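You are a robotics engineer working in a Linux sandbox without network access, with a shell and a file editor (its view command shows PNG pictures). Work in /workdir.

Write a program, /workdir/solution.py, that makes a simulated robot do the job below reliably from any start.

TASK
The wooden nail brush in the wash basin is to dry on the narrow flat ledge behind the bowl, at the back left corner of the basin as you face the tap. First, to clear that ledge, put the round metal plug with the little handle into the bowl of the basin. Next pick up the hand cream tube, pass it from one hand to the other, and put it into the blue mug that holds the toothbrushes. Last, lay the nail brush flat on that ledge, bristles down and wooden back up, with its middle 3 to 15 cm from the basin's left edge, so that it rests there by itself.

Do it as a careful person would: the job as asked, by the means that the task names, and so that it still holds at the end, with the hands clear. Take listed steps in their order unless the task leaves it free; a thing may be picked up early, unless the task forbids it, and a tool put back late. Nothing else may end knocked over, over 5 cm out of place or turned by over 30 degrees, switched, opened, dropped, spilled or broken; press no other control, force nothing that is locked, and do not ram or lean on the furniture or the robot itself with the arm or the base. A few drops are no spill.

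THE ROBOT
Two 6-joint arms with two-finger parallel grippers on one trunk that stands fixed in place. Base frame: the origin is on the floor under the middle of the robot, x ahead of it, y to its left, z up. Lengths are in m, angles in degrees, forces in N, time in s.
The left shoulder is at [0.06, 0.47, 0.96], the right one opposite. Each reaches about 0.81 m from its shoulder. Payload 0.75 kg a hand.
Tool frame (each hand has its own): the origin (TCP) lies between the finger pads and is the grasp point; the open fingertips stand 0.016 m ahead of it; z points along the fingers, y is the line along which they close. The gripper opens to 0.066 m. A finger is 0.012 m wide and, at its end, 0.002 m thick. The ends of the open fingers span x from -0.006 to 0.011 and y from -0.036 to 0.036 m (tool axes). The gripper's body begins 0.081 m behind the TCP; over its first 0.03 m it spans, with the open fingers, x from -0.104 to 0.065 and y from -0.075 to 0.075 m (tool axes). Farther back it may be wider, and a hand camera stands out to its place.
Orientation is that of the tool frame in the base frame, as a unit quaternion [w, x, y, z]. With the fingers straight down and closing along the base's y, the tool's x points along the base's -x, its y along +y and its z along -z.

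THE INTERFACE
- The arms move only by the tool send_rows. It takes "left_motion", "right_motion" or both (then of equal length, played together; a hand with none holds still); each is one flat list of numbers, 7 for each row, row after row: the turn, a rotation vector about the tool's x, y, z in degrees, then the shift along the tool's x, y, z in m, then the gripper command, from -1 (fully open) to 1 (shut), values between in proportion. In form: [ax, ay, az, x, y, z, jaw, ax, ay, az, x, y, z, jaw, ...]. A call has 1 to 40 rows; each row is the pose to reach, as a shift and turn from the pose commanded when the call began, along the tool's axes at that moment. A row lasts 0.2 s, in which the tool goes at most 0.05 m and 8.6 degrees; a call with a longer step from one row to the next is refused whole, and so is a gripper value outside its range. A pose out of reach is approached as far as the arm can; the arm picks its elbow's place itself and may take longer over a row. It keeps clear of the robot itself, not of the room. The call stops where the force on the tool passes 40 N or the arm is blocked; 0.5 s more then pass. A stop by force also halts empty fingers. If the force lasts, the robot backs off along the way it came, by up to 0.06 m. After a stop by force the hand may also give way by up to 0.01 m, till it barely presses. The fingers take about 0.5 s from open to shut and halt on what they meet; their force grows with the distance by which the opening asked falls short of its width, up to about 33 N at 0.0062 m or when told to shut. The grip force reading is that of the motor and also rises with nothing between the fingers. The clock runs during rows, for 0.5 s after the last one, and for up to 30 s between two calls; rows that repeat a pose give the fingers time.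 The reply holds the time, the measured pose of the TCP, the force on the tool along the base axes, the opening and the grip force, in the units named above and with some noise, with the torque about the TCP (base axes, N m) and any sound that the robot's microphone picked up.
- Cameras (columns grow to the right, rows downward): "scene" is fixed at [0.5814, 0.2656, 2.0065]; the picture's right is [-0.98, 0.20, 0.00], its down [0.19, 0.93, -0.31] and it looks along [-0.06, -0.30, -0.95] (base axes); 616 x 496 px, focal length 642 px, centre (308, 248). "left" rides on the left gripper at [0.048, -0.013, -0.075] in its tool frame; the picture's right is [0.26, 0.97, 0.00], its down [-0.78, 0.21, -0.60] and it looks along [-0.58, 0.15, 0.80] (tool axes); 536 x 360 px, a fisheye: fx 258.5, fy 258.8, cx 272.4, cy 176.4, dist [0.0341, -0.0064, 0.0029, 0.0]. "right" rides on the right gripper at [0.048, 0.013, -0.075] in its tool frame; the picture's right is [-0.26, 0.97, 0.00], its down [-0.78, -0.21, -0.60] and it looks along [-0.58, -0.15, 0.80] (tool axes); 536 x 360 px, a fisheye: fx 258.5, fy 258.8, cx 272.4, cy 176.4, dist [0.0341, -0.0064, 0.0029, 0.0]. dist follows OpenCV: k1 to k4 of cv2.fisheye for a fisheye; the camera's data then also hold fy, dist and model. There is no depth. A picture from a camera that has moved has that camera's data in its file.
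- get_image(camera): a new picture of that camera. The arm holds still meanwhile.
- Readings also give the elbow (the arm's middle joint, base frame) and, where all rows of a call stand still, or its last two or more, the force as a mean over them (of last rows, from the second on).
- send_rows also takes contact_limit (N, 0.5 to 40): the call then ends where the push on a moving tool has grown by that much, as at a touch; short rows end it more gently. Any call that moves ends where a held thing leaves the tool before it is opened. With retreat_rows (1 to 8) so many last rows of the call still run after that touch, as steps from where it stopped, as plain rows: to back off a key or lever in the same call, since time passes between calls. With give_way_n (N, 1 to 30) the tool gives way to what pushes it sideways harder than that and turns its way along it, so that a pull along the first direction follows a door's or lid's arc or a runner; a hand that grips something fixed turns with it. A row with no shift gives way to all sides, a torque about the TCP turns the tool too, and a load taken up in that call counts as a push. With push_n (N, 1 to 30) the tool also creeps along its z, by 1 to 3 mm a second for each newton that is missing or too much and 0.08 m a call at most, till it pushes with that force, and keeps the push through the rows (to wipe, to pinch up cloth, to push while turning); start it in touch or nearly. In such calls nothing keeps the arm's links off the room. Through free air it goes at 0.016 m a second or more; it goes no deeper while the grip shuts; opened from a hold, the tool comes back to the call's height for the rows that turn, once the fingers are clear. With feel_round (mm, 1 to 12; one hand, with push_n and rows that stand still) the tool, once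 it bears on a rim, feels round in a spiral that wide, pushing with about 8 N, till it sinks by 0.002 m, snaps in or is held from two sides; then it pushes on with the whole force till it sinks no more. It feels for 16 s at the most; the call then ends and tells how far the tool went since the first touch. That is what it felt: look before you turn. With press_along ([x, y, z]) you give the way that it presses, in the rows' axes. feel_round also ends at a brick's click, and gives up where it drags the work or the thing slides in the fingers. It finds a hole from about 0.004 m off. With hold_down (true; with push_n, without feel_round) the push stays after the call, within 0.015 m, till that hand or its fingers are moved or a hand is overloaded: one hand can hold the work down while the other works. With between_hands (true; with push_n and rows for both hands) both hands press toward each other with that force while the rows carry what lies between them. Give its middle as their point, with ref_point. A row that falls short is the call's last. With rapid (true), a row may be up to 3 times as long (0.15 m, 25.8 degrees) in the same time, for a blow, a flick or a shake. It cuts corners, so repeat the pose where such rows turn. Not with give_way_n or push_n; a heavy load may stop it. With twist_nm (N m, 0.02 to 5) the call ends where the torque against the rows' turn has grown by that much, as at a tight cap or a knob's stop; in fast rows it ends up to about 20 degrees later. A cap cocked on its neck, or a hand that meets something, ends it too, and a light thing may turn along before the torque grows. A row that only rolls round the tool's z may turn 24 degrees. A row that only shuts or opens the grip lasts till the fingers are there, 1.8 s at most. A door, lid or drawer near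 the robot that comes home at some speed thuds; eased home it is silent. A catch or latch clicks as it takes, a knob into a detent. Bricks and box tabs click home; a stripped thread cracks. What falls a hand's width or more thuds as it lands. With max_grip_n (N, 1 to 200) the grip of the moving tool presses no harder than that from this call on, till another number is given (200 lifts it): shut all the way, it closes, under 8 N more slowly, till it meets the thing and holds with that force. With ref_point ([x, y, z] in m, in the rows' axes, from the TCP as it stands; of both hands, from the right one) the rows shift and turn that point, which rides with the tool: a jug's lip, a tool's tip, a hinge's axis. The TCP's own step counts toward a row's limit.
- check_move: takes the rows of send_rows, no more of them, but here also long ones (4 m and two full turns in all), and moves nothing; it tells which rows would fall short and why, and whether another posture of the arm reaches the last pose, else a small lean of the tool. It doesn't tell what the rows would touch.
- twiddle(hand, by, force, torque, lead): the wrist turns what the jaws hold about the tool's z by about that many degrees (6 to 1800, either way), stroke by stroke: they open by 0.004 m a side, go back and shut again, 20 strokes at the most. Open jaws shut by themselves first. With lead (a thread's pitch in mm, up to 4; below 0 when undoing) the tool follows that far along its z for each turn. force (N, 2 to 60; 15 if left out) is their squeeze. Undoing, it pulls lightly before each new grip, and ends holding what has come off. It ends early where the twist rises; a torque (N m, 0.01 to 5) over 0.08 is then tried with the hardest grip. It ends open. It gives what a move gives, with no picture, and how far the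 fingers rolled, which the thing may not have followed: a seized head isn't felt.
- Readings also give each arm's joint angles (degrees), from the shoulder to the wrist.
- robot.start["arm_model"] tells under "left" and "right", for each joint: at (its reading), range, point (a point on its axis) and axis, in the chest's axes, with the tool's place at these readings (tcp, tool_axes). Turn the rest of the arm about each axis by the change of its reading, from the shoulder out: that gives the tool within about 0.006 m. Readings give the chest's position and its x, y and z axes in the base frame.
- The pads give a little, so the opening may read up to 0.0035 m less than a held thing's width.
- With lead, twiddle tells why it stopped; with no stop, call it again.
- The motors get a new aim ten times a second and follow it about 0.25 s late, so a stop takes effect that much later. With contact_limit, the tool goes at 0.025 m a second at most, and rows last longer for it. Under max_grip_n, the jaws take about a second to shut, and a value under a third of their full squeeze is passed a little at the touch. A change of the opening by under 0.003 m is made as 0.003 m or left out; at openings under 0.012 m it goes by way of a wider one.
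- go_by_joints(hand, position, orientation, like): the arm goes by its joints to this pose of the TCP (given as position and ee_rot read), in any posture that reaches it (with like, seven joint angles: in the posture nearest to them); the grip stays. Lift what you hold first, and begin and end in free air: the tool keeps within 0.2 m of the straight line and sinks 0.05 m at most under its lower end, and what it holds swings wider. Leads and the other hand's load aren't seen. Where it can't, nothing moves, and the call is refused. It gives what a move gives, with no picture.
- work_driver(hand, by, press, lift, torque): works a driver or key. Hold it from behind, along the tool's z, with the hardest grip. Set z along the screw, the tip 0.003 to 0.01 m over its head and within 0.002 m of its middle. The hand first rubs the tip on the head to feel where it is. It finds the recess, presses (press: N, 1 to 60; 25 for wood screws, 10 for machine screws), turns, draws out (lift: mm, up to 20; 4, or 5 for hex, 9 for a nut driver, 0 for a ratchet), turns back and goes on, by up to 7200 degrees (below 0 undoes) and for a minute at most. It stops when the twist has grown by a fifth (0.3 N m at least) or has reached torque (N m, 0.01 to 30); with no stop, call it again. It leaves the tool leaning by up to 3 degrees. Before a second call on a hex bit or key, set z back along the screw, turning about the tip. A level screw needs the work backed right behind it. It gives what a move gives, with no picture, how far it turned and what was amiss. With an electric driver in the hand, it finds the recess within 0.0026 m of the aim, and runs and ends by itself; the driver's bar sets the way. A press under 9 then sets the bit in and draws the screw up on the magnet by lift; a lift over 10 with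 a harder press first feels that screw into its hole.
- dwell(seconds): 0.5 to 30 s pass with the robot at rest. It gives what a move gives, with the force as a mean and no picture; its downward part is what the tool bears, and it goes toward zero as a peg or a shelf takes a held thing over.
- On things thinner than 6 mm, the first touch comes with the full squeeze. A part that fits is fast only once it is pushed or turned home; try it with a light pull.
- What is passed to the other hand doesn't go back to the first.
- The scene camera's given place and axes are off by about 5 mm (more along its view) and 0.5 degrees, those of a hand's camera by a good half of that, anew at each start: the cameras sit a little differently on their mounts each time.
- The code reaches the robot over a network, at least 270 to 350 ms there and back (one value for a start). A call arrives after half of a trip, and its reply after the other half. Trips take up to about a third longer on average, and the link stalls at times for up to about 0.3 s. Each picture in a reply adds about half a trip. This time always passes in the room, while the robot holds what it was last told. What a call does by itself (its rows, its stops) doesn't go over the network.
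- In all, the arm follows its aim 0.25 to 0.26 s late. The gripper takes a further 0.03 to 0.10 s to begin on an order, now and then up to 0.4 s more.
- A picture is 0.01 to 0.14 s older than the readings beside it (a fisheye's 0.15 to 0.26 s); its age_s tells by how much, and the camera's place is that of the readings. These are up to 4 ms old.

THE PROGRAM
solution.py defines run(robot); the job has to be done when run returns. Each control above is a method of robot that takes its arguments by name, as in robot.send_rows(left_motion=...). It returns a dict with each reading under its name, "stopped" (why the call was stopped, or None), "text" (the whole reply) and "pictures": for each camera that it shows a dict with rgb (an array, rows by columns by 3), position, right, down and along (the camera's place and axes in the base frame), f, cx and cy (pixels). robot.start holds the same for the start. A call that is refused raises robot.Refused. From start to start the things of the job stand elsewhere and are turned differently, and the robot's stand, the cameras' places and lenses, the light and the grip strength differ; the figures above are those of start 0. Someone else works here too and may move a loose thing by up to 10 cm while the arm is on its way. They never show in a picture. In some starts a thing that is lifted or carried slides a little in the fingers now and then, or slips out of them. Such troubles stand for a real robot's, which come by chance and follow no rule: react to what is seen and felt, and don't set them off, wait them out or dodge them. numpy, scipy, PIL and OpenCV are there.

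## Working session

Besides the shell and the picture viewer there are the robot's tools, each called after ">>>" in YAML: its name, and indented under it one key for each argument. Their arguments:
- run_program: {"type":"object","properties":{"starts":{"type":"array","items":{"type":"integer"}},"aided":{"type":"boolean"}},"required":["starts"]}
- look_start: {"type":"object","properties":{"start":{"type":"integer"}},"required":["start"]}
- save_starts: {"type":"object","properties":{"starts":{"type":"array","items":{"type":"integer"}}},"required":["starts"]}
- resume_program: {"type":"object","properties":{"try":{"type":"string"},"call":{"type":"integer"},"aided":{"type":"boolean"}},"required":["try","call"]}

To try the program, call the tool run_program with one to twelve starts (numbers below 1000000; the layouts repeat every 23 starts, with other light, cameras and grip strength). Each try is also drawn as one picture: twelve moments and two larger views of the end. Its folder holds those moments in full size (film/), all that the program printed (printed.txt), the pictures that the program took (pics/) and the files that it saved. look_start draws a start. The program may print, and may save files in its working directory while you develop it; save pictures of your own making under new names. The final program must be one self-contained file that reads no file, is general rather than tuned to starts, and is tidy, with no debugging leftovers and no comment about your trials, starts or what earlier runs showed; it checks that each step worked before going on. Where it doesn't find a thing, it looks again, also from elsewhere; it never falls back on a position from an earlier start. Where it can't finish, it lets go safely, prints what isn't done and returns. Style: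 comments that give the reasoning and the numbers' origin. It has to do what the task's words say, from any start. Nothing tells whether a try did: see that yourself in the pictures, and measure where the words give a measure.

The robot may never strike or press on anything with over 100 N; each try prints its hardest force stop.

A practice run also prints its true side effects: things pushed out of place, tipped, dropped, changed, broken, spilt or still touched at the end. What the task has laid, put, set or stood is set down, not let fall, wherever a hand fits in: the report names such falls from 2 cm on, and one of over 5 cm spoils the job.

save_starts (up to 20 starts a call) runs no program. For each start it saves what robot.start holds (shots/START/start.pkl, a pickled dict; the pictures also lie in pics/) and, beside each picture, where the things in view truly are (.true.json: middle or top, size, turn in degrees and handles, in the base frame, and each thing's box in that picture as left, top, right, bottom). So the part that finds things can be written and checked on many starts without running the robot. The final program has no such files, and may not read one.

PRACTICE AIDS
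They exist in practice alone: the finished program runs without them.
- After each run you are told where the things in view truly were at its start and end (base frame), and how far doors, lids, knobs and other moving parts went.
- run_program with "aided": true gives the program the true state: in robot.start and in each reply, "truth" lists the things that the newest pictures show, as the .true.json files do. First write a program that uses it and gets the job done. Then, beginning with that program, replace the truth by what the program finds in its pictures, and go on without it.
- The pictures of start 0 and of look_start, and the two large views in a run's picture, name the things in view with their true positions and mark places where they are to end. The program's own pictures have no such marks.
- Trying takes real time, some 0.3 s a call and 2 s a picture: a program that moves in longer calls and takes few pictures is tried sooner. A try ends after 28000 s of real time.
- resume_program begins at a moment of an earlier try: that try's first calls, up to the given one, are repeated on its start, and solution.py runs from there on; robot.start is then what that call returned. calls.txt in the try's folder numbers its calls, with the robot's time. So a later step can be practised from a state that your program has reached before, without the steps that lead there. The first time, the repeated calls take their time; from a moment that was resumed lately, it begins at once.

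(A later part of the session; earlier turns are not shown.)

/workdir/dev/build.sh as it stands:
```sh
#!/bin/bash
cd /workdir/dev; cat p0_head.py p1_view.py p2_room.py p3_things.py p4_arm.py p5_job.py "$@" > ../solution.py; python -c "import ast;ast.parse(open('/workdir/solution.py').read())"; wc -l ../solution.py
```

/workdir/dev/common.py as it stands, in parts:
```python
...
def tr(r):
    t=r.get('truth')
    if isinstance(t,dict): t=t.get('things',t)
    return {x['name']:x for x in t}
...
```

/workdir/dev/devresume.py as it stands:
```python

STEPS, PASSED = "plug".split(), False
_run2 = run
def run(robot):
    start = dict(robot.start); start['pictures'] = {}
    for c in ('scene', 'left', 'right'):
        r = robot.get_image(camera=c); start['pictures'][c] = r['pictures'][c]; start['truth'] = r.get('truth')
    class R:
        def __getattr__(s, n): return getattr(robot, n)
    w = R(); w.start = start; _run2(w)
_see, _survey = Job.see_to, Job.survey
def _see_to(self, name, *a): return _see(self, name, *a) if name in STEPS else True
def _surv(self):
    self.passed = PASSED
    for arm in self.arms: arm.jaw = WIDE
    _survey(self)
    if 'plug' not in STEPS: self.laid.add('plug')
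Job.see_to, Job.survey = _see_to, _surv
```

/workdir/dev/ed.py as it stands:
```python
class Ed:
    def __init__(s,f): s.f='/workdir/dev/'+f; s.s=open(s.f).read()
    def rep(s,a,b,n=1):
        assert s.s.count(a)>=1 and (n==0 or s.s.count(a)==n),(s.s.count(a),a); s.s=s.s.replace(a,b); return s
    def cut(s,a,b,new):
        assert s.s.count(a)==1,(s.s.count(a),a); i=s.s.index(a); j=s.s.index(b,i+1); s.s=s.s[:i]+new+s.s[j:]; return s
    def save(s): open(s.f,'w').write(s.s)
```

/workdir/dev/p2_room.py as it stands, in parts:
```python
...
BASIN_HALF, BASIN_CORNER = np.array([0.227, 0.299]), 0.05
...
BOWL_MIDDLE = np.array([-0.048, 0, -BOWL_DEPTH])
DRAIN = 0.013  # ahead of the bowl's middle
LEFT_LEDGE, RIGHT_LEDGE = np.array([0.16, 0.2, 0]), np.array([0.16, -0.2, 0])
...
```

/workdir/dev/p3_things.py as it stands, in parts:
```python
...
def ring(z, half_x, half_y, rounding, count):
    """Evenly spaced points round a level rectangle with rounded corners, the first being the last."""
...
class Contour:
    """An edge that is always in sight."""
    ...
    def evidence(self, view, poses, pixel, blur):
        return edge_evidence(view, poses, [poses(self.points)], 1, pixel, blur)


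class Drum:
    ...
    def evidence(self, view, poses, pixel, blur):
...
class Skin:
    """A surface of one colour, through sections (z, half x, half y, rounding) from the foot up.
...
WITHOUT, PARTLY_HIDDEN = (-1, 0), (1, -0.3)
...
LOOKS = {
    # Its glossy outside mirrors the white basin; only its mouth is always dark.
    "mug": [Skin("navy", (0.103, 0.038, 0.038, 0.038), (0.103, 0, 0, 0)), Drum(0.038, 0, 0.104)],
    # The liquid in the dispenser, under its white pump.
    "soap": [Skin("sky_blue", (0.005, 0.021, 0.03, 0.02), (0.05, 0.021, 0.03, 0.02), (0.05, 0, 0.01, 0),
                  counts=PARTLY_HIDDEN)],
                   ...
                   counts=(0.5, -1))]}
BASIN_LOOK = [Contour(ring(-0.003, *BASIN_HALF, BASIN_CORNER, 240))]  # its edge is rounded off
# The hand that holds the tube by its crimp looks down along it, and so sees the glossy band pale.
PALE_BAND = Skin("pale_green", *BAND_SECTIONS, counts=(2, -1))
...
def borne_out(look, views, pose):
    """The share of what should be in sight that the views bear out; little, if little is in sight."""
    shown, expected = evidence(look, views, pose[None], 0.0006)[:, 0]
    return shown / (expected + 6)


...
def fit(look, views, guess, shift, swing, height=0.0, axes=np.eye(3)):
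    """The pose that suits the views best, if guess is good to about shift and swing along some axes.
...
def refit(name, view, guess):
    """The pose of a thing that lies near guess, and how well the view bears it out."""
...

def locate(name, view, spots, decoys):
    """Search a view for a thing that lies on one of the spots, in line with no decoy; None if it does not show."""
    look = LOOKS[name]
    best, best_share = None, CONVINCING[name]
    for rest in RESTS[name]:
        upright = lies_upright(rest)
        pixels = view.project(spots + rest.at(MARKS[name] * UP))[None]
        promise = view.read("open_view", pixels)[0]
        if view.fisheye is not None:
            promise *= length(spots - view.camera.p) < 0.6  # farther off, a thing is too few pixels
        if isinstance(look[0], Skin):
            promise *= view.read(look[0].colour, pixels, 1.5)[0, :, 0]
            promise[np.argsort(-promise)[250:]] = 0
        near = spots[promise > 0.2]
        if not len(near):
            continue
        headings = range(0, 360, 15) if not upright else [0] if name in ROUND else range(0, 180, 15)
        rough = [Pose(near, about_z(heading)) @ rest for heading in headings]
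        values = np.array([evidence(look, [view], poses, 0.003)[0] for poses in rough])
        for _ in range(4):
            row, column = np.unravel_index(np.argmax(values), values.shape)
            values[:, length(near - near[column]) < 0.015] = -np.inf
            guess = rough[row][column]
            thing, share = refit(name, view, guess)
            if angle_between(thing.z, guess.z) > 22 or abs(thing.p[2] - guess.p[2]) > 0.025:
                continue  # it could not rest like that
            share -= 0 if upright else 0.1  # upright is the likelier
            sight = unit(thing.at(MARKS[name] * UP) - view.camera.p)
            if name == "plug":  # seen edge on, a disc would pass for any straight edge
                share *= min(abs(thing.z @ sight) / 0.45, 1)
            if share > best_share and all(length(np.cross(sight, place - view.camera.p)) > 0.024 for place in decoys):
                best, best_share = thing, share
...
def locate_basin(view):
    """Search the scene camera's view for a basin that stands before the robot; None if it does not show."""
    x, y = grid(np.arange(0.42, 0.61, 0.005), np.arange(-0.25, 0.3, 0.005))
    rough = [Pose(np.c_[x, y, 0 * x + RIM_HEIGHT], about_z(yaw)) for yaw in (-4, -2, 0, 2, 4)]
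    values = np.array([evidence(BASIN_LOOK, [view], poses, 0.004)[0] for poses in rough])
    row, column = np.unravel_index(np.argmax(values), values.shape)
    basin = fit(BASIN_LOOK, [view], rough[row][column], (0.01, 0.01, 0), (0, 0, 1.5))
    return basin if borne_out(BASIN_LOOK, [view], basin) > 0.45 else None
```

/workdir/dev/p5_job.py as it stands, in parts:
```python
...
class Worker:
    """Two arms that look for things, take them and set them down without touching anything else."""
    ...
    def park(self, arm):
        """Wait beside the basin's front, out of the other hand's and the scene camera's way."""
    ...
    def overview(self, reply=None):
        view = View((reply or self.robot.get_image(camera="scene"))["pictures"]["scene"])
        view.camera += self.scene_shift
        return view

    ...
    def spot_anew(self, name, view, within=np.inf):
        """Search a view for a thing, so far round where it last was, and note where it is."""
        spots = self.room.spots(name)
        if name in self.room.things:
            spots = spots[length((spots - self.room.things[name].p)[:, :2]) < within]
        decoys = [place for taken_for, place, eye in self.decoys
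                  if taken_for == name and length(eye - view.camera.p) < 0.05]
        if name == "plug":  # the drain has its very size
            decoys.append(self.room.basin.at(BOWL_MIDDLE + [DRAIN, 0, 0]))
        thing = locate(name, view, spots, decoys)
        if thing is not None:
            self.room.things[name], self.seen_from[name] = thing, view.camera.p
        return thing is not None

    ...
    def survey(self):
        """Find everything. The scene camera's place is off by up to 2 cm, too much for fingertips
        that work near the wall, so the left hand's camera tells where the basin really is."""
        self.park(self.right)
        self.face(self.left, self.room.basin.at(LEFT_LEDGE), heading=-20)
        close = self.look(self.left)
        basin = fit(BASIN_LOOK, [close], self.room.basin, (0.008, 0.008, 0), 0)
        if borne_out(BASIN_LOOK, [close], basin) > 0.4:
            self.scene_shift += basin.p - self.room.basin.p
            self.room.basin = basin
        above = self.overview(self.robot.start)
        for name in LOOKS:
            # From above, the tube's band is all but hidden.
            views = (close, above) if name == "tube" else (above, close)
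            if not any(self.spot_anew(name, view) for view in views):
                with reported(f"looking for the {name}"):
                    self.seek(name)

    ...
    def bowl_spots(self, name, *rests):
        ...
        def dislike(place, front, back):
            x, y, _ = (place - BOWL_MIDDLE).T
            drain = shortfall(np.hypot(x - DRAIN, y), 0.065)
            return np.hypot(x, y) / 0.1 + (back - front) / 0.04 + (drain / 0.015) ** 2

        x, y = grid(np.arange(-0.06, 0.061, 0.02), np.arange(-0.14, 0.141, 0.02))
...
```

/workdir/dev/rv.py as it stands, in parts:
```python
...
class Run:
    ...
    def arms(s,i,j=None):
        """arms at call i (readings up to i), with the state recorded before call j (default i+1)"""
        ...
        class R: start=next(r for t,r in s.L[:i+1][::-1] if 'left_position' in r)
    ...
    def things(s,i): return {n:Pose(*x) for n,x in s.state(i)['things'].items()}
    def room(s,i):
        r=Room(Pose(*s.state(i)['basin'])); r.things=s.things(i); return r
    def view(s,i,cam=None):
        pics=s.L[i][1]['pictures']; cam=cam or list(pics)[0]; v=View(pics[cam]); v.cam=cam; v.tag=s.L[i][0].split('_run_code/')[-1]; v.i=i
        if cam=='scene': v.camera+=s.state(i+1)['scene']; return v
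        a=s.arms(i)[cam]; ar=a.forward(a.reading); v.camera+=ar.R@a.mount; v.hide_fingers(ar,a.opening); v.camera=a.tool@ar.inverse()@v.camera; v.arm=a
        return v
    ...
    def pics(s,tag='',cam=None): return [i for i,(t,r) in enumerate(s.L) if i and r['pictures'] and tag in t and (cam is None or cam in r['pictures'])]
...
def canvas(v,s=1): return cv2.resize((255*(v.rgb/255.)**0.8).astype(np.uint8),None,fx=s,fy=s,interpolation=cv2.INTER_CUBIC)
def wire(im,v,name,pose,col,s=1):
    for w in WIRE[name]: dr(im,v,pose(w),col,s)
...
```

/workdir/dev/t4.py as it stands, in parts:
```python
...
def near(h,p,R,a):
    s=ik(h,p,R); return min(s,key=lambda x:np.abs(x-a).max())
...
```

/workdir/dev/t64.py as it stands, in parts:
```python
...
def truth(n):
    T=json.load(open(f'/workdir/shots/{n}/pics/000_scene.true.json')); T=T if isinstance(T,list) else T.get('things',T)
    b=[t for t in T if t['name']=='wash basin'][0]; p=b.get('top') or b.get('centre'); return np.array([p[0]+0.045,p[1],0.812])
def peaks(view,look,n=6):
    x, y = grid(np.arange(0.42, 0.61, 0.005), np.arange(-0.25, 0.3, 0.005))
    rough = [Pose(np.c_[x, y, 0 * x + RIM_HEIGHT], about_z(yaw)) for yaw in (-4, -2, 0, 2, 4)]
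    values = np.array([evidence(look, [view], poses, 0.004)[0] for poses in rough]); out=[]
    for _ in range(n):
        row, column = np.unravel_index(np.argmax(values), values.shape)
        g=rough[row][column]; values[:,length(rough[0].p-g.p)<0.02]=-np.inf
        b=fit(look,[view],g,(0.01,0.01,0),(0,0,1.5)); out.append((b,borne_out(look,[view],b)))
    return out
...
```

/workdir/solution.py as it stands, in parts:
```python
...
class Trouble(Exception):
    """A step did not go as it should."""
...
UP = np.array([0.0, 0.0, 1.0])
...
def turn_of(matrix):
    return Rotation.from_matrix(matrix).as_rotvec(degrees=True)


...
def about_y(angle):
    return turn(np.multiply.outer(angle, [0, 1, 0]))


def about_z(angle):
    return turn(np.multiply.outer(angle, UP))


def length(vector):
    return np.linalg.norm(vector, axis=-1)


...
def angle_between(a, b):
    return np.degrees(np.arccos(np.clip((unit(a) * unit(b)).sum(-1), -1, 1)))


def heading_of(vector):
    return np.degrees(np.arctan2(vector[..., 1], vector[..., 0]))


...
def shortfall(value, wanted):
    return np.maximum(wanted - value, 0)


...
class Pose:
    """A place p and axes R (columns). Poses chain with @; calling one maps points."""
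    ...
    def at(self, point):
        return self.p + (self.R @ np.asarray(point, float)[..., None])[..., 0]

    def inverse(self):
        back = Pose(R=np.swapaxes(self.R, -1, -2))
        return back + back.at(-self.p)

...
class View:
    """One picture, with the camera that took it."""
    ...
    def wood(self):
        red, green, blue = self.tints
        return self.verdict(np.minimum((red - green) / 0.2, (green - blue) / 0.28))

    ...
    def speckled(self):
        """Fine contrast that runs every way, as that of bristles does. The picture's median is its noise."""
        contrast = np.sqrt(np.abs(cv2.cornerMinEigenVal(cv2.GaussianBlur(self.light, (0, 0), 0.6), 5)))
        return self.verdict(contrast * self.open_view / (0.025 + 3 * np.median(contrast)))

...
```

View /tmp/a.png

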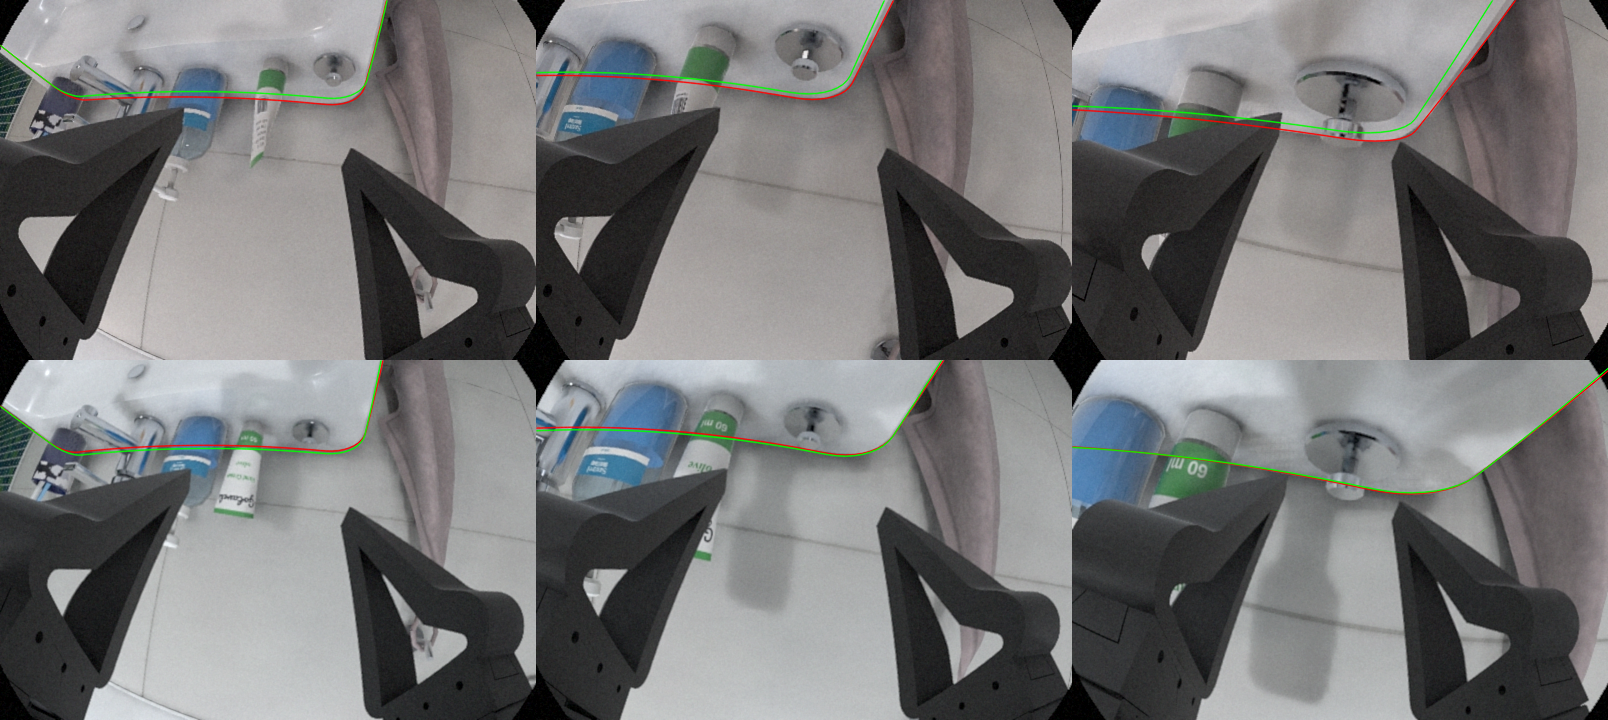

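```bash
cd /workdir/dev; export OMP_NUM_THREADS=1 OPENBLAS_NUM_THREADS=1; cat > e91.py <<'E'
from ed import Ed
Ed('p3_things.py').rep('''BASIN_LOOK = [Contour(ring(-0.003, *BASIN_HALF, BASIN_CORNER, 240))]  # its edge is rounded off
''','''# The basin's edge is rounded off. A tile joint can pass for it, so the drain, which has no like, counts threefold.
BASIN_LOOK = [Contour(ring(-0.003, *BASIN_HALF, BASIN_CORNER, 240)),
              *3 * [Contour(ring(0, 0.03, 0.03, 0.03, 28) + DRAIN)]]
''').rep('''    row, column = np.unravel_index(np.argmax(values), values.shape)
    basin = fit(BASIN_LOOK, [view], rough[row][column], (0.01, 0.01, 0), (0, 0, 1.5))
    return basin if borne_out(BASIN_LOOK, [view], basin) > 0.45 else None''','''    fits = [fit(BASIN_LOOK, [view], guess, (0.01, 0.01, 0), (0, 0, 1.5)) for guess in peaks(rough, values)]
    basin = max(fits, key=partial(borne_out, BASIN_LOOK, [view]))
    return basin if borne_out(BASIN_LOOK, [view], basin) > 0.55 else None''').rep('''    values = np.array([evidence(BASIN_LOOK, [view], poses, 0.004)[0] for poses in rough])
    fits = [fit(BASIN_LOOK, [view], guess, (0.01, 0.01, 0), (0, 0, 1.5)) for guess in peaks(rough, values)]''','''    fits = [fit(BASIN_LOOK, [view], guess, (0.01, 0.01, 0), (0, 0, 1.5))
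            for guess in likeliest(BASIN_LOOK, view, rough, 0.004)]''').rep('''        rough = [Pose(near, about_z(heading)) @ rest for heading in headings]
        values = np.array([evidence(look, [view], poses, 0.003)[0] for poses in rough])
        for _ in range(4):
            row, column = np.unravel_index(np.argmax(values), values.shape)
            values[:, length(near - near[column]) < 0.015] = -np.inf
            guess = rough[row][column]
''','''        for guess in likeliest(look, view, [Pose(near, about_z(heading)) @ rest for heading in headings], 0.003):
''').rep('''def locate(name, view, spots, decoys):''','''def likeliest(look, view, rough, detail):
    """The four poses, well apart, that suit a view best. rough lists the same places at one turn after another."""
    values = np.array([evidence(look, [view], poses, detail)[0] for poses in rough])
    for _ in range(4):
        row, column = np.unravel_index(np.argmax(values), values.shape)
        values[:, length(rough[row].p - rough[row].p[column]) < 0.015] = -np.inf
        yield rough[row][column]


def locate(name, view, spots, decoys):''').save()
Ed('p2_room.py').rep('''DRAIN = 0.013  # ahead of the bowl's middle''','''DRAIN = BOWL_MIDDLE + [0.013, 0, 0]''').save()
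Ed('p5_job.py').rep('''self.room.basin.at(BOWL_MIDDLE + [DRAIN, 0, 0])''','''self.room.basin.at(DRAIN)''').rep('''            x, y, _ = (place - BOWL_MIDDLE).T
            drain = shortfall(np.hypot(x - DRAIN, y), 0.065)
            return np.hypot(x, y) / 0.1 + (back - front) / 0.04 + (drain / 0.015) ** 2
''','''            middle, drain = (length((place - point)[:, :2]) for point in (BOWL_MIDDLE, DRAIN))
            return middle / 0.1 + (back - front) / 0.04 + (shortfall(drain, 0.065) / 0.015) ** 2
''').rep('''        if borne_out(BASIN_LOOK, [close], basin) > 0.4:
            self.scene_shift += basin.p - self.room.basin.p
            self.room.basin = basin
''','''        if borne_out(BASIN_LOOK, [close], basin) < 0.4:
            self.park(self.left)
            self.room.basin = locate_basin(self.overview()) or self.room.basin
            raise Trouble("the basin is not where it seemed to be")
        # This camera sees the back edge at a slant, and so is no surer of it than the other: they meet halfway.
        shift = (basin.p - self.room.basin.p) * [0.5, 1, 0]
        self.scene_shift += shift
        self.room.basin += shift
''').rep('''so the left hand's camera tells where the basin really is."""''','''so the left hand's camera checks where the basin is."""''').save()
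E
python e91.py; ./build.sh; awk 'length>120' ../solution.py; grep -n DRAIN ../solution.py; cat > t68.py <<'E'
from t64 import *
for n in sorted(int(n) for n in os.listdir('/workdir/shots'))[int(sys.argv[1])::2]:
    S=pickle.load(open(f'/workdir/shots/{n}/start.pkl','rb')); v=View(S['pictures']['scene']); t=truth(n); t0=time.time(); b=locate_basin(v); dt=time.time()-t0
    P=peaks(v,BASIN_LOOK,5); r=max([0]+[s for c,s in P if b is None or length(c.p-b.p)>.012])
    print(n,*(((b.p-t)*1000).round()[:2]),round(heading_of(b.x),1),round(borne_out(BASIN_LOOK,[v],b),2),round(r,2),round(dt,1)) if b else print(n,'NONE',r)
E
python t68.py 0 > /tmp/o0 & python t68.py 1 > /tmp/o1; wait; grep NONE /tmp/o0 /tmp/o1; python -c "
import numpy as np
a=np.vstack([np.loadtxt('/tmp/o0'),np.loadtxt('/tmp/o1')]); np.set_printoptions(suppress=True,precision=2); print(len(a),a.min(0),a.max(0),a.mean(0),a.std(0),np.sort(a[:,4]-a[:,5])[:5],sep='\n')"
cat > t69.py <<'E'
from rv import *
D,_=pickle.load(open('/tmp/r59.pkl','rb'))
def get(n):
    p,c,o,t=D[n]; v=View(p); v.camera=Pose(*c); v.open_view=o; return v,Pose(*t)
v,tool=get(105); t=Pose([0.459,0.079,0.704],about_z(-90.46)); hold=tool.inverse()@t; between = hold.p - hold.z * (hold.p @ hold.z); hold=hold+[0,-between[1],0]
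ims=[]
for n in (108,114,124,132):
    v,tool=get(n); pads=hold.inverse().p[2]; res=[]
    for sw in range(-120,121,30):
        th=fit(LOOKS['brush'],[v],tool@Pose(R=about_y(sw))@hold,(0.007,0.002,0.006),(3,10,3),pads,tool.R); s=borne_out(LOOKS['brush'],[v],th); res.append((s,sw,th,evidence(LOOKS['brush'],[v],th[None],0.0006)[0,0]))
    print(n,[(sw,round(s,2),round(e)) for s,sw,th,e in res]); s,sw,th,e=max(res,key=lambda a:a[3]); print('   ',sw,turn_of((tool.inverse()@th).R@hold.R.T),angle_between(th.z,UP),th.at(.017*UP))
    im=canvas(v); wire(im,v,'brush',th,(255,0,255)); ims.append(im); ims.append((np.dstack([v.wood[...,1],v.wood[...,0],v.speckled[...,0]])*255).astype(np.uint8))
sheet(ims,4,'/tmp/a.png')
E
python t69.py
```

```text
1876 ../solution.py
341:DRAIN = BOWL_MIDDLE + [0.013, 0, 0]
601:              *3 * [Contour(ring(0, 0.03, 0.03, 0.03, 28) + DRAIN)]]
1157:            decoys.append(self.room.basin.at(DRAIN))
1370:            middle, drain = (length((place - point)[:, :2]) for point in (BOWL_MIDDLE, DRAIN))
82
[  0.   -14.   -14.    -0.9    0.63   0.     0.9 ]
[1039.     21.     22.      1.2     1.14    0.6     1.5 ]
[508.21   3.09   0.15   0.     0.9    0.36   1.23]
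[499.13   6.69   7.78   0.35   0.13   0.19   0.11]
[0.23 0.28 0.28 0.29 0.31]
108 [(-120, np.float64(0.89), 124), (-90, np.float64(0.91), 128), (-60, np.float64(0.87), 135), (-30, np.float64(0.92), 137), (0, np.float64(0.94), 142), (30, np.float64(0.94), 142), (60, np.float64(0.92), 140), (90, np.float64(0.73), 52), (120, np.float64(0.64), 57)]
    0 [0.944 0.166 0.212] 0.9289961005715114 [0.455 0.079 0.741]
114 [(-120, np.float64(0.41), 37), (-90, np.float64(0.39), 36), (-60, np.float64(0.42), 40), (-30, np.float64(0.38), 36), (0, np.float64(0.42), 36), (30, np.float64(0.31), 27), (60, np.float64(0.41), 25), (90, np.float64(0.52), 32), (120, np.float64(0.51), 31)]
    -60 [-8.575 -4.546 -2.17 ] 7.581929852288665 [0.726 0.234 0.912]
124 [(-120, np.float64(0.56), 54), (-90, np.float64(0.49), 45), (-60, np.float64(0.41), 45), (-30, np.float64(0.48), 45), (0, np.float64(0.41), 38), (30, np.float64(0.35), 31), (60, np.float64(0.5), 29), (90, np.float64(0.54), 32), (120, np.float64(0.55), 32)]
    -120 [  -2.445 -165.335    4.989] 164.25054284705493 [0.485 0.078 0.776]
132 [(-120, np.float64(0.51), 51), (-90, np.float64(0.41), 44), (-60, np.float64(0.35), 45), (-30, np.float64(0.41), 48), (0, np.float64(0.36), 33), (30, np.float64(0.4), 31), (60, np.float64(0.51), 31), (90, np.float64(0.58), 33), (120, np.float64(0.5), 29)]
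    -120 [  -4.77  -160.594    5.846] 159.94359940678297 [0.48  0.01  0.775]
```

View /tmp/a.png

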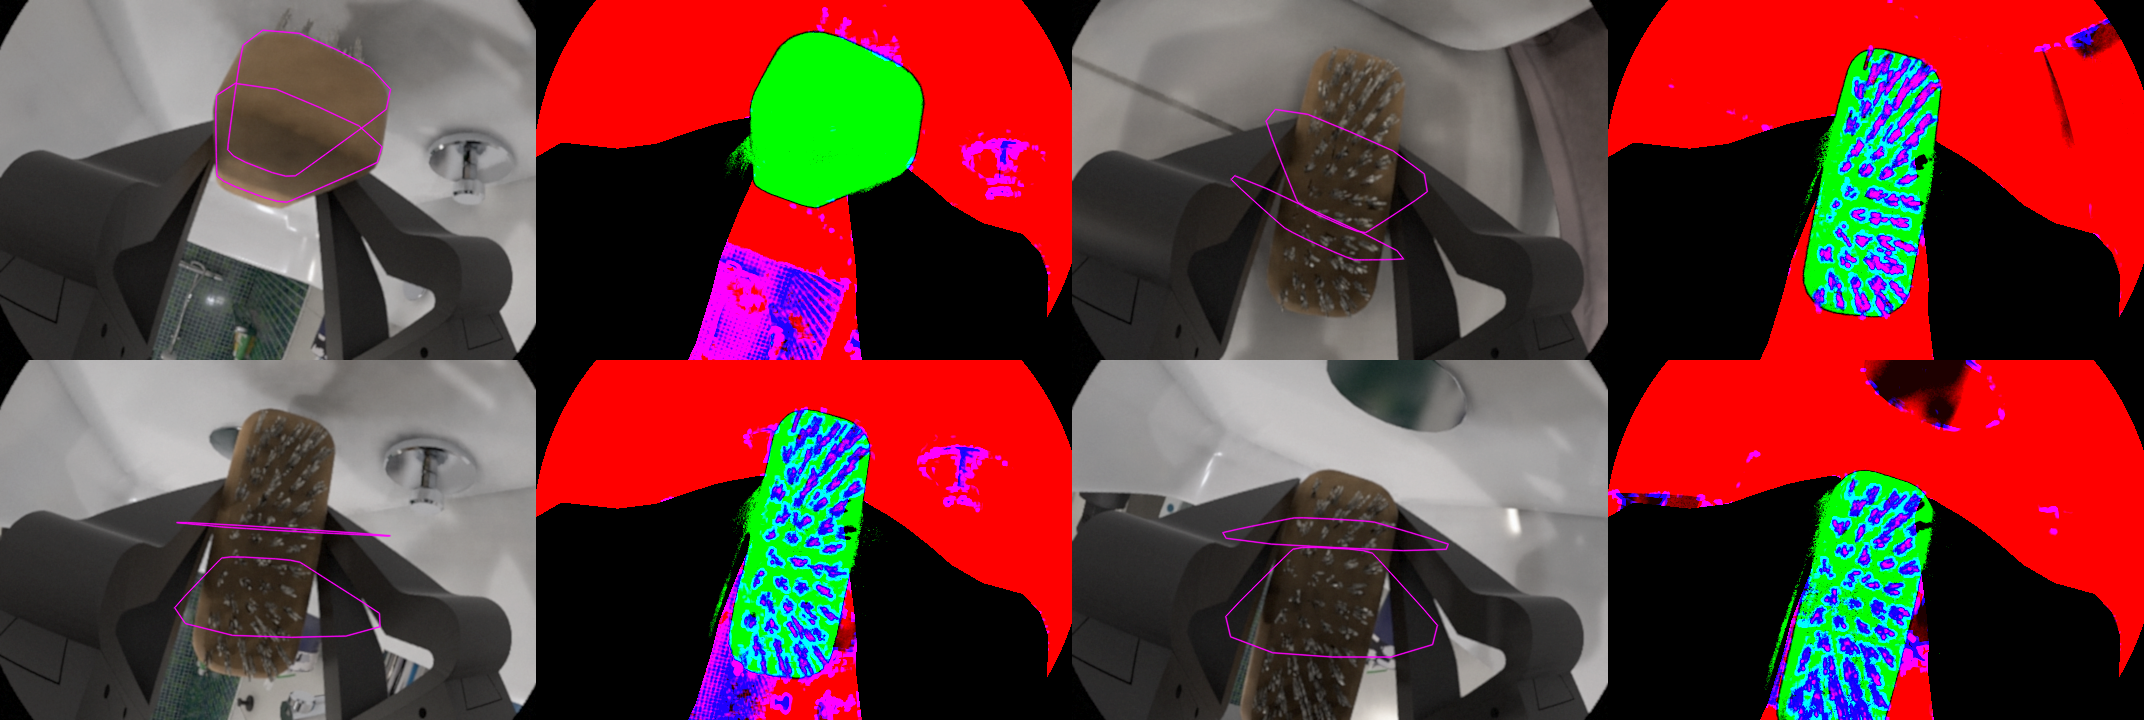

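```bash
cd /workdir/dev; cat > devbasin.py <<'E'


_find = Worker.find_basin
Worker.find_basin = lambda self: _find(self) + [0.05, 0, 0]
_survey = Worker.survey


def _s(self):
    try:
        _survey(self)
    finally:
        print("basin", self.room.basin.p.round(3), {n: t.p.round(3).tolist() for n, t in self.room.things.items()})


Worker.survey = _s
E
./build.sh devbasin.py
```

```text
1891 ../solution.py
```

>>> run_program:
  starts: [59]
  aided: true

```text
start 59: the program ran to its end; ended at 310 s after 104 calls; force stops 0; side effects: none; picture: runs/035_start59/film.png
truly, at the start (base frame, m): plug middle [0.694, 0.262, 0.824], turned 5.0 degrees; wash basin top [0.467, -0.007, 0.706], turned -90.0 degrees; cream tube middle [0.689, 0.182, 0.874], turned 22.0 degrees; toothbrush mug middle [0.686, -0.222, 0.865], turned -90.0 degrees; nail brush middle [0.46, 0.08, 0.723], turned -90.0 degrees; basin ledge top [0.682, 0.203, 0.812], turned -90.0 degrees; basin tap middle [0.663, -0.007, 0.925], turned to -0.0 degrees (shut 0.0, open 28.0); sea breeze hand soap pump middle [0.682, 0.081, 0.974], slid to -0.0 (shut 0.0, open 0.012)
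truly, at the end (base frame, m): plug middle [0.449, -0.088, 0.718], turned -85.0 degrees; wash basin top [0.467, -0.007, 0.706], turned -90.0 degrees; cream tube middle [0.68, -0.206, 0.879], turned 162.0 degrees; toothbrush mug middle [0.686, -0.222, 0.865], turned -90.0 degrees; nail brush middle [0.673, 0.203, 0.829], turned -29.0 degrees; basin ledge top [0.682, 0.203, 0.812], turned -90.0 degrees; hand towel loop middle [0.703, 0.376, 1.033], turned -90.0 degrees; toothbrush middle [0.677, -0.241, 0.905], turned -92.0 degrees; toothbrush middle [0.694, -0.24, 0.903], turned -101.0 degrees; hand towel middle [0.695, 0.377, 0.754], its own corners [[0.699, 0.376, 1.007], [0.739, 0.318, 0.745], [0.677, 0.405, 0.55], [0.739, 0.385, 0.66]], 10% lying open
truly, parts that move: basin tap turns from 0 (shut) to 28 (open) degrees: -0 at the start, -0 to -0 on the way, -0 at the end; sea breeze hand soap pump slides from 0 (shut) to 12 (open) mm: -0 at the start, -0 to -0 on the way, -0 at the end; extractor fan switch turns from 0 (shut) to 7 (open) degrees: -0 at the start, -0 to -0 on the way, -0 at the end; basin light switch turns from 0 (shut) to 7 (open) degrees: 7 at the start, 7 to 7 on the way, 7 at the end; pendant light switch turns from 0 (shut) to 7 (open) degrees: 7 at the start, 7 to 7 on the way, 7 at the end
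basin [0.517 0.009 0.812] {}
Trouble in looking round: the basin is not where it seemed to be.
basin [ 0.516 -0.007  0.812] {'mug': [0.689, -0.223, 0.812], 'soap': [0.702, 0.08, 0.812], 'plug': [0.694, 0.263, 0.814], 'tube': [0.692, 0.182, 0.809], 'brush': [0.46, 0.079, 0.706]}
The job is done.
```

```bash
cd /workdir/dev; export OMP_NUM_THREADS=1 OPENBLAS_NUM_THREADS=1; ./build.sh; cat > t70.py <<'E'
from rv import *
D,_=pickle.load(open('/tmp/r59.pkl','rb'))
def get(n):
    p,c,o,t=D[n]; v=View(p); v.camera=Pose(*c); v.open_view=o; return v,Pose(*t)
v,tool=get(105); t=Pose([0.459,0.079,0.704],about_z(-90.46)); hold=tool.inverse()@t; between = hold.p - hold.z * (hold.p @ hold.z); hold=hold+[0,-between[1],0]
ims=[]
LK=LOOKS['brush']+[Skin("wood",(0.014,0.03,0,0),(0.014,0.0455,0.016,0.009))]
for n in (108,114,124,132):
    v,tool=get(n); pads=hold.inverse().p[2]; res=[]
    for sw in range(-90,91,45):
        th=fit(LK,[v],tool@Pose(R=about_y(sw))@hold,(0.007,0.002,0.006),(3,10,3),pads,tool.R); s=borne_out(LK,[v],th); res.append((s,sw,th,evidence(LK,[v],th[None],0.0006)[0,0]))
    print(n,[(sw,float(round(s,2)),round(e)) for s,sw,th,e in res]); s,sw,th,e=max(res,key=lambda a:a[0]); print('   ',sw,turn_of((tool.inverse()@th).R@hold.R.T),angle_between(th.z,UP),th.at(.017*UP))
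    im=canvas(v); wire(im,v,'brush',th,(255,0,255)); ims.append(im)
sheet(ims,4,'/tmp/a.png')
# normal shares
out={'brush':[],'plug':[]}
for f in sorted(glob.glob('/workdir/runs/0[12]*/log.pkl'))[-26:]:
    run=f.split('/')[-2]
    try: R=Run(run); idx=R.pics('check_hold')
    except Exception as e: continue
    for i in idx:
        try: v=R.view(i); a=R.arms(i)[v.cam]
        except Exception: continue
        if a.load in out: out[a.load].append(round(float(borne_out(LOOKS[a.load],[v],a.tool@a.hold)),2))
for k in out: print(k,sorted(out[k]))
E
python t70.py
```

```text
1876 ../solution.py
108 [(-90, 0.91, 128), (-45, 0.91, 140), (0, 0.94, 142), (45, 0.94, 140), (90, 0.59, 77)]
    45 [ 1.621  0.823 -0.115] 1.8476470410115542 [0.455 0.08  0.741]
114 [(-90, 0.39, 36), (-45, 0.43, 38), (0, 0.44, 83), (45, 0.47, 86), (90, 0.49, 89)]
    90 [ 0.342 89.074 -9.745] 86.60668766239066 [0.723 0.231 0.902]
124 [(-90, 0.49, 45), (-45, 0.48, 45), (0, 0.56, 100), (45, 0.56, 102), (90, 0.58, 102)]
    90 [-0.181 92.58  -8.976] 85.25278150621654 [0.482 0.076 0.766]
132 [(-90, 0.41, 44), (-45, 0.37, 53), (0, 0.5, 97), (45, 0.53, 99), (90, 0.56, 88)]
    90 [ -3.847  84.296 -10.292] 67.54369936077465 [0.48  0.014 0.788]
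brush [0.31, 0.81, 0.84, 0.85, 0.85, 0.86, 0.86, 0.86, 0.87, 0.88, 0.88, 0.88, 0.88, 0.88, 0.89, 0.9, 0.9, 0.9, 0.9, 0.9, 0.9, 0.91, 0.91, 0.91, 0.91, 0.91, 0.91, 0.92, 0.92, 0.92, 0.92, 0.92, 0.92, 0.92, 0.92, 0.92, 0.93, 0.93, 0.93, 0.93, 0.94, 0.95, 0.95, 0.96, 0.97, 0.97, 0.98, 0.99, 0.99, 1.0, 1.01, 1.02, 1.06]
plug [0.49, 0.52, 0.52, 0.55, 0.59, 0.59, 0.61, 0.61, 0.61, 0.61, 0.64, 0.65, 0.65, 0.65, 0.66, 0.66, 0.67, 0.68, 0.69, 0.69, 0.69, 0.7, 0.71, 0.73, 0.73, 0.74, 0.75, 0.75, 0.75, 0.76, 0.76, 0.77, 0.78, 0.79, 0.8, 0.8, 0.81, 0.84]
```

View /tmp/a.png

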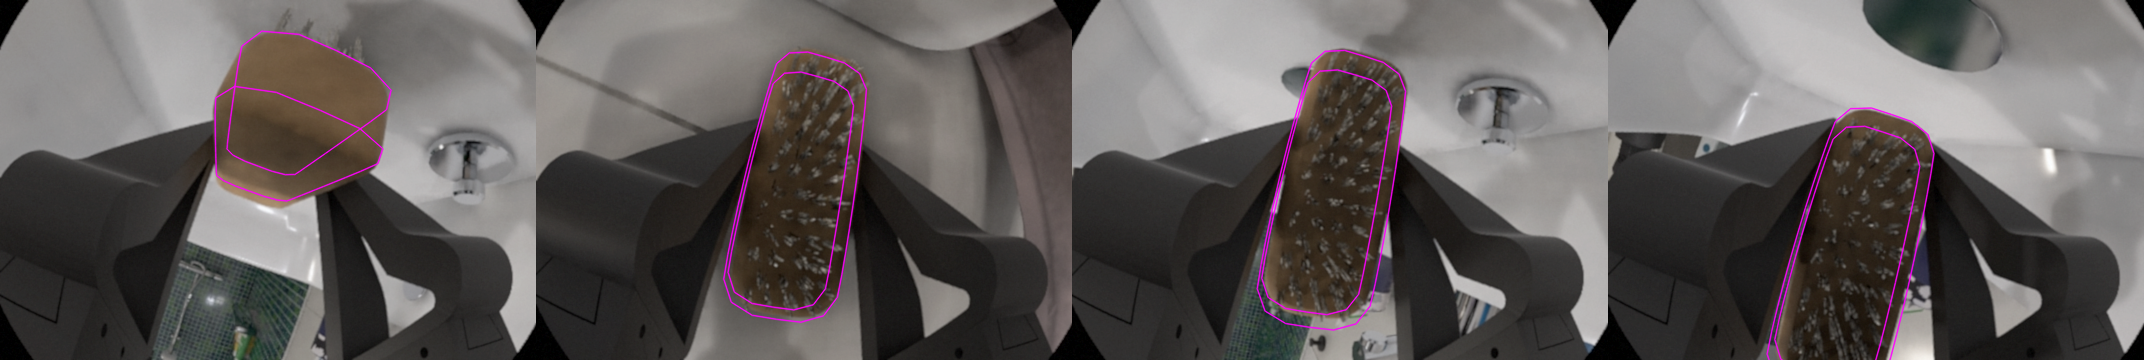

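```bash
cd /workdir/dev; export OMP_NUM_THREADS=1 OPENBLAS_NUM_THREADS=1; cat > t71.py <<'E'
from rv import *
from common import tr
B=list(LOOKS['brush']); U=lambda c:Skin("wood",(0.014,0.03,0,0),(0.014,0.0455,0.016,0.009),counts=c)
V={'old':B,'full':B+[U((1,-1))],'part':B+[U(PARTLY_HIDDEN)]}
for f in sorted(glob.glob('/workdir/runs/*/log.pkl'))[int(sys.argv[1])::2]:
    run=f.split('/')[-2]
    try: R=Run(run); idx=R.pics()
    except Exception as e: continue
    for i in idx:
        try:
            T=tr(R.L[i][1]).get('nail brush')
            if not T or T['tilt']<25: continue
            v=R.view(i); a=R.arms(i).get(v.cam); held=a is not None and a.load=='brush'
            g=a.tool@a.hold if held else R.things(i+1)['brush']
        except Exception as e: continue
        c=np.array(T['centre'])
        if length(g.at(.017*UP)-c)>.02: continue
        line=f'{run} {i} {v.cam} {"held" if held else "free"} tilt{T["tilt"]}'
        for k,L in V.items():
            LOOKS['brush']=L
            th=fit(L,[v],g,(0.007,0.002,0.006),(3,10,3),a.hold.inverse().p[2],a.tool.R) if held else refit('brush',v,g)[0]
            line+=f' | {k} {length(th.at(.017*UP)-c)*1000:.0f}mm {angle_between(th.z,UP)-T["tilt"]:.0f}deg {borne_out(L,[v],th):.2f}'
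        print(line,flush=True)
E
timeout 550 python t71.py 0 > /tmp/o0 & timeout 550 python t71.py 1 > /tmp/o1; wait; cat /tmp/o0 /tmp/o1 | sort | head -70
```

```text
015_start15 101 left free tilt180 | old 10mm -9deg 0.79 | full 9mm -8deg 0.32 | part 8mm -7deg 0.44
015_start15 104 scene free tilt180 | old 10mm -179deg -0.10 | full 10mm -179deg -0.10 | part 10mm -179deg -0.10
015_start15 107 left free tilt180 | old 7mm -12deg 0.76 | full 6mm -11deg 0.29 | part 5mm -10deg 0.43
015_start15 110 scene free tilt180 | old 9mm -179deg -0.10 | full 9mm -179deg -0.10 | part 9mm -179deg -0.10
015_start15 113 left free tilt180 | old 11mm -10deg 0.78 | full 9mm -8deg 0.31 | part 9mm -8deg 0.43
015_start15 86 scene free tilt180 | old 9mm -179deg -0.10 | full 9mm -179deg -0.10 | part 9mm -179deg -0.10
015_start15 89 left free tilt180 | old 11mm -9deg 0.78 | full 10mm -8deg 0.30 | part 9mm -7deg 0.43
015_start15 92 scene free tilt180 | old 9mm -179deg -0.10 | full 9mm -179deg -0.10 | part 9mm -179deg -0.10
015_start15 95 left free tilt180 | old 8mm -9deg 0.79 | full 6mm -9deg 0.30 | part 6mm -8deg 0.43
015_start15 98 scene free tilt180 | old 9mm -179deg -0.10 | full 9mm -179deg -0.10 | part 9mm -179deg -0.10
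017_start4 100 left free tilt90 | old 6mm -6deg 0.81 | full 7mm -6deg 0.56 | part 4mm -3deg 0.58
017_start4 102 left free tilt90 | old 6mm -6deg 0.80 | full 8mm -4deg 0.56 | part 6mm -2deg 0.58
017_start4 104 left free tilt90 | old 6mm -7deg 0.82 | full 7mm -5deg 0.54 | part 5mm -2deg 0.56
017_start4 107 left held tilt76 | old 5mm 1deg 1.00 | full 5mm 3deg 0.67 | part 4mm 7deg 0.69
017_start4 109 left held tilt132 | old 6mm -1deg 0.99 | full 5mm 2deg 0.77 | part 5mm 4deg 0.78
017_start4 123 right free tilt180 | old 6mm -13deg 0.76 | full 7mm -12deg 0.47 | part 7mm -11deg 0.53
017_start4 142 left free tilt180 | old 12mm -101deg 0.20 | full 11mm -94deg 0.24 | part 11mm -94deg 0.24
017_start4 144 left free tilt180 | old 11mm -104deg 0.17 | full 11mm -104deg 0.17 | part 11mm -104deg 0.17
017_start4 146 left free tilt180 | old 11mm -111deg 0.22 | full 11mm -111deg 0.22 | part 11mm -111deg 0.22
017_start4 148 left free tilt180 | old 11mm -116deg 0.21 | full 11mm -116deg 0.21 | part 11mm -116deg 0.21
017_start4 150 left free tilt180 | old 11mm -123deg 0.30 | full 11mm -123deg 0.30 | part 11mm -123deg 0.30
017_start4 153 left held tilt179 | old 13mm -120deg 0.39 | full 13mm -120deg 0.39 | part 13mm -120deg 0.39
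017_start4 92 scene free tilt90 | old 2mm 1deg 0.77 | full 4mm 2deg 0.71 | part 3mm 3deg 0.72
017_start4 94 left free tilt90 | old 5mm -7deg 0.82 | full 6mm -6deg 0.57 | part 4mm -3deg 0.60
017_start4 96 left free tilt90 | old 5mm -7deg 0.80 | full 7mm -6deg 0.59 | part 5mm -2deg 0.60
017_start4 98 left free tilt90 | old 7mm -8deg 0.79 | full 7mm -5deg 0.55 | part 6mm -2deg 0.58
019_start6 299 scene free tilt180 | old 7mm -2deg 0.67 | full 7mm -3deg 0.75 | part 7mm -2deg 0.76
019_start6 302 left free tilt180 | old 8mm -7deg 0.82 | full 6mm -6deg 0.31 | part 7mm -6deg 0.44
019_start6 304 left free tilt180 | old 7mm -4deg 0.81 | full 5mm -4deg 0.54 | part 2mm -4deg 0.55
019_start6 306 left free tilt180 | old 5mm -3deg 0.85 | full 4mm -3deg 0.61 | part 3mm -3deg 0.61
019_start6 308 left free tilt180 | old 5mm -2deg 0.85 | full 4mm -2deg 0.72 | part 4mm -4deg 0.71
019_start6 311 left held tilt180 | old 4mm -3deg 1.02 | full 4mm -4deg 0.76 | part 6mm -11deg 0.70
019_start6 314 left held tilt46 | old 3mm 5deg 1.05 | full 6mm -4deg 1.01 | part 6mm 12deg 0.67
019_start6 321 scene free tilt77 | old 4mm 20deg 0.80 | full 5mm 18deg 0.56 | part 5mm 20deg 0.59
019_start6 324 left free tilt77 | old 5mm 8deg 0.84 | full 5mm 8deg 0.84 | part 5mm 8deg 0.84
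019_start6 326 left free tilt77 | old 4mm 4deg 0.85 | full 4mm 4deg 0.85 | part 4mm 4deg 0.85
019_start6 328 left free tilt77 | old 5mm 2deg 0.88 | full 5mm 2deg 0.88 | part 5mm 2deg 0.88
019_start6 330 left free tilt77 | old 5mm -0deg 0.89 | full 5mm -0deg 0.89 | part 5mm -0deg 0.89
019_start6 333 left free tilt77 | old 6mm -1deg 0.89 | full 6mm -1deg 0.89 | part 6mm -1deg 0.89
019_start6 335 left free tilt77 | old 6mm -1deg 0.88 | full 6mm -1deg 0.88 | part 6mm -1deg 0.88
019_start6 338 left held tilt78 | old 6mm -1deg 0.93 | full 6mm -1deg 0.93 | part 6mm -1deg 0.93
019_start6 340 left held tilt136 | old 4mm -1deg 0.93 | full 4mm -1deg 0.93 | part 4mm -1deg 0.93
019_start6 347 scene free tilt77 | old 3mm 21deg 0.79 | full 5mm 22deg 0.74 | part 5mm 23deg 0.74
019_start6 349 left free tilt77 | old 8mm 12deg 0.84 | full 8mm 12deg 0.84 | part 8mm 12deg 0.84
019_start6 351 left free tilt77 | old 4mm 4deg 0.86 | full 4mm 4deg 0.86 | part 4mm 4deg 0.86
019_start6 353 left free tilt77 | old 5mm 3deg 0.87 | full 5mm 3deg 0.87 | part 5mm 3deg 0.87
019_start6 355 left free tilt77 | old 3mm 1deg 0.89 | full 3mm 1deg 0.89 | part 3mm 1deg 0.89
019_start6 357 left free tilt77 | old 4mm -0deg 0.90 | full 4mm -0deg 0.90 | part 4mm -0deg 0.90
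019_start6 360 left held tilt78 | old 3mm -1deg 0.93 | full 3mm -1deg 0.93 | part 3mm -1deg 0.93
019_start6 363 left held tilt136 | old 5mm -2deg 0.92 | full 5mm -2deg 0.92 | part 5mm -2deg 0.92
019_start6 370 scene free tilt77 | old 18mm 14deg 0.59 | full 18mm 18deg 0.59 | part 18mm 18deg 0.59
019_start6 372 left free tilt77 | old 17mm 4deg 0.53 | full 20mm 9deg 0.51 | part 20mm 9deg 0.52
019_start6 383 scene free tilt77 | old 18mm 14deg 0.59 | full 18mm 18deg 0.59 | part 18mm 18deg 0.59
019_start6 385 left free tilt77 | old 20mm 5deg 0.57 | full 23mm 10deg 0.56 | part 23mm 10deg 0.55
019_start6 401 scene free tilt77 | old 18mm 14deg 0.59 | full 18mm 18deg 0.59 | part 18mm 18deg 0.59
019_start6 403 left free tilt77 | old 19mm 5deg 0.57 | full 22mm 10deg 0.56 | part 22mm 10deg 0.56
019_start6 416 scene free tilt77 | old 18mm 14deg 0.60 | full 18mm 18deg 0.60 | part 18mm 18deg 0.60
019_start6 418 left free tilt77 | old 19mm 3deg 0.58 | full 22mm 8deg 0.56 | part 22mm 8deg 0.55
019_start6 429 scene free tilt77 | old 18mm 14deg 0.59 | full 18mm 18deg 0.59 | part 18mm 18deg 0.59
019_start6 431 left free tilt77 | old 18mm 6deg 0.59 | full 21mm 11deg 0.58 | part 21mm 10deg 0.57
019_start6 441 scene free tilt77 | old 18mm 14deg 0.59 | full 18mm 18deg 0.59 | part 18mm 18deg 0.59
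019_start6 443 left free tilt77 | old 17mm 4deg 0.56 | full 19mm 9deg 0.54 | part 20mm 9deg 0.54
020_start6 11 left free tilt180 | old 7mm -1deg 0.84 | full 4mm -1deg 0.63 | part 7mm -4deg 0.57
020_start6 14 left held tilt180 | old 6mm -2deg 0.98 | full 4mm -2deg 0.66 | part 4mm -4deg 0.67
020_start6 17 left held tilt83 | old 1mm -3deg 0.98 | full 8mm -2deg 0.58 | part 7mm -2deg 0.62
020_start6 2 left free tilt180 | old 11mm -1deg 0.00 | full 11mm -1deg 0.00 | part 11mm -1deg 0.00
020_start6 22 left free tilt90 | old 3mm -6deg 0.79 | full 11mm -5deg 0.33 | part 2mm -3deg 0.41
020_start6 24 left free tilt90 | old 11mm -4deg 0.81 | full 7mm -3deg 0.61 | part 7mm -2deg 0.59
020_start6 26 left free tilt90 | old 7mm -3deg 0.82 | full 4mm -3deg 0.78 | part 4mm -2deg 0.61
020_start6 28 left free tilt90 | old 4mm -1deg 0.84 | full 8mm -0deg 0.66 | part 5mm -0deg 0.59
```

```bash
cd /workdir/dev; cat mkres.sh; ls dev*.py; cat devres.py 2>/dev/null
```

```text
#!/bin/bash
# mkres.sh 'steps' passed [more dev parts] : dev build for resume_program that only does some steps
cat > devresume.py <<EOT

STEPS, PASSED = "$1".split(), $2
_run2 = run
def run(robot):
    start = dict(robot.start); start['pictures'] = {}
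    for c in ('scene', 'left', 'right'):
        r = robot.get_image(camera=c); start['pictures'][c] = r['pictures'][c]; start['truth'] = r.get('truth')
    class R:
        def __getattr__(s, n): return getattr(robot, n)
    w = R(); w.start = start; _run2(w)
_see, _survey = Job.see_to, Job.survey
def _see_to(self, name, *a): return _see(self, name, *a) if name in STEPS else True
def _surv(self):
    self.passed = PASSED
    for arm in self.arms: arm.jaw = WIDE
    _survey(self)
    if 'plug' not in STEPS: self.laid.add('plug')
Job.see_to, Job.survey = _see_to, _surv
EOT
shift; shift; ./build.sh devwrap.py "$@" devresume.py
devbasin.py
devdrop.py
devlog.py
devresume.py
devwrap.py
```

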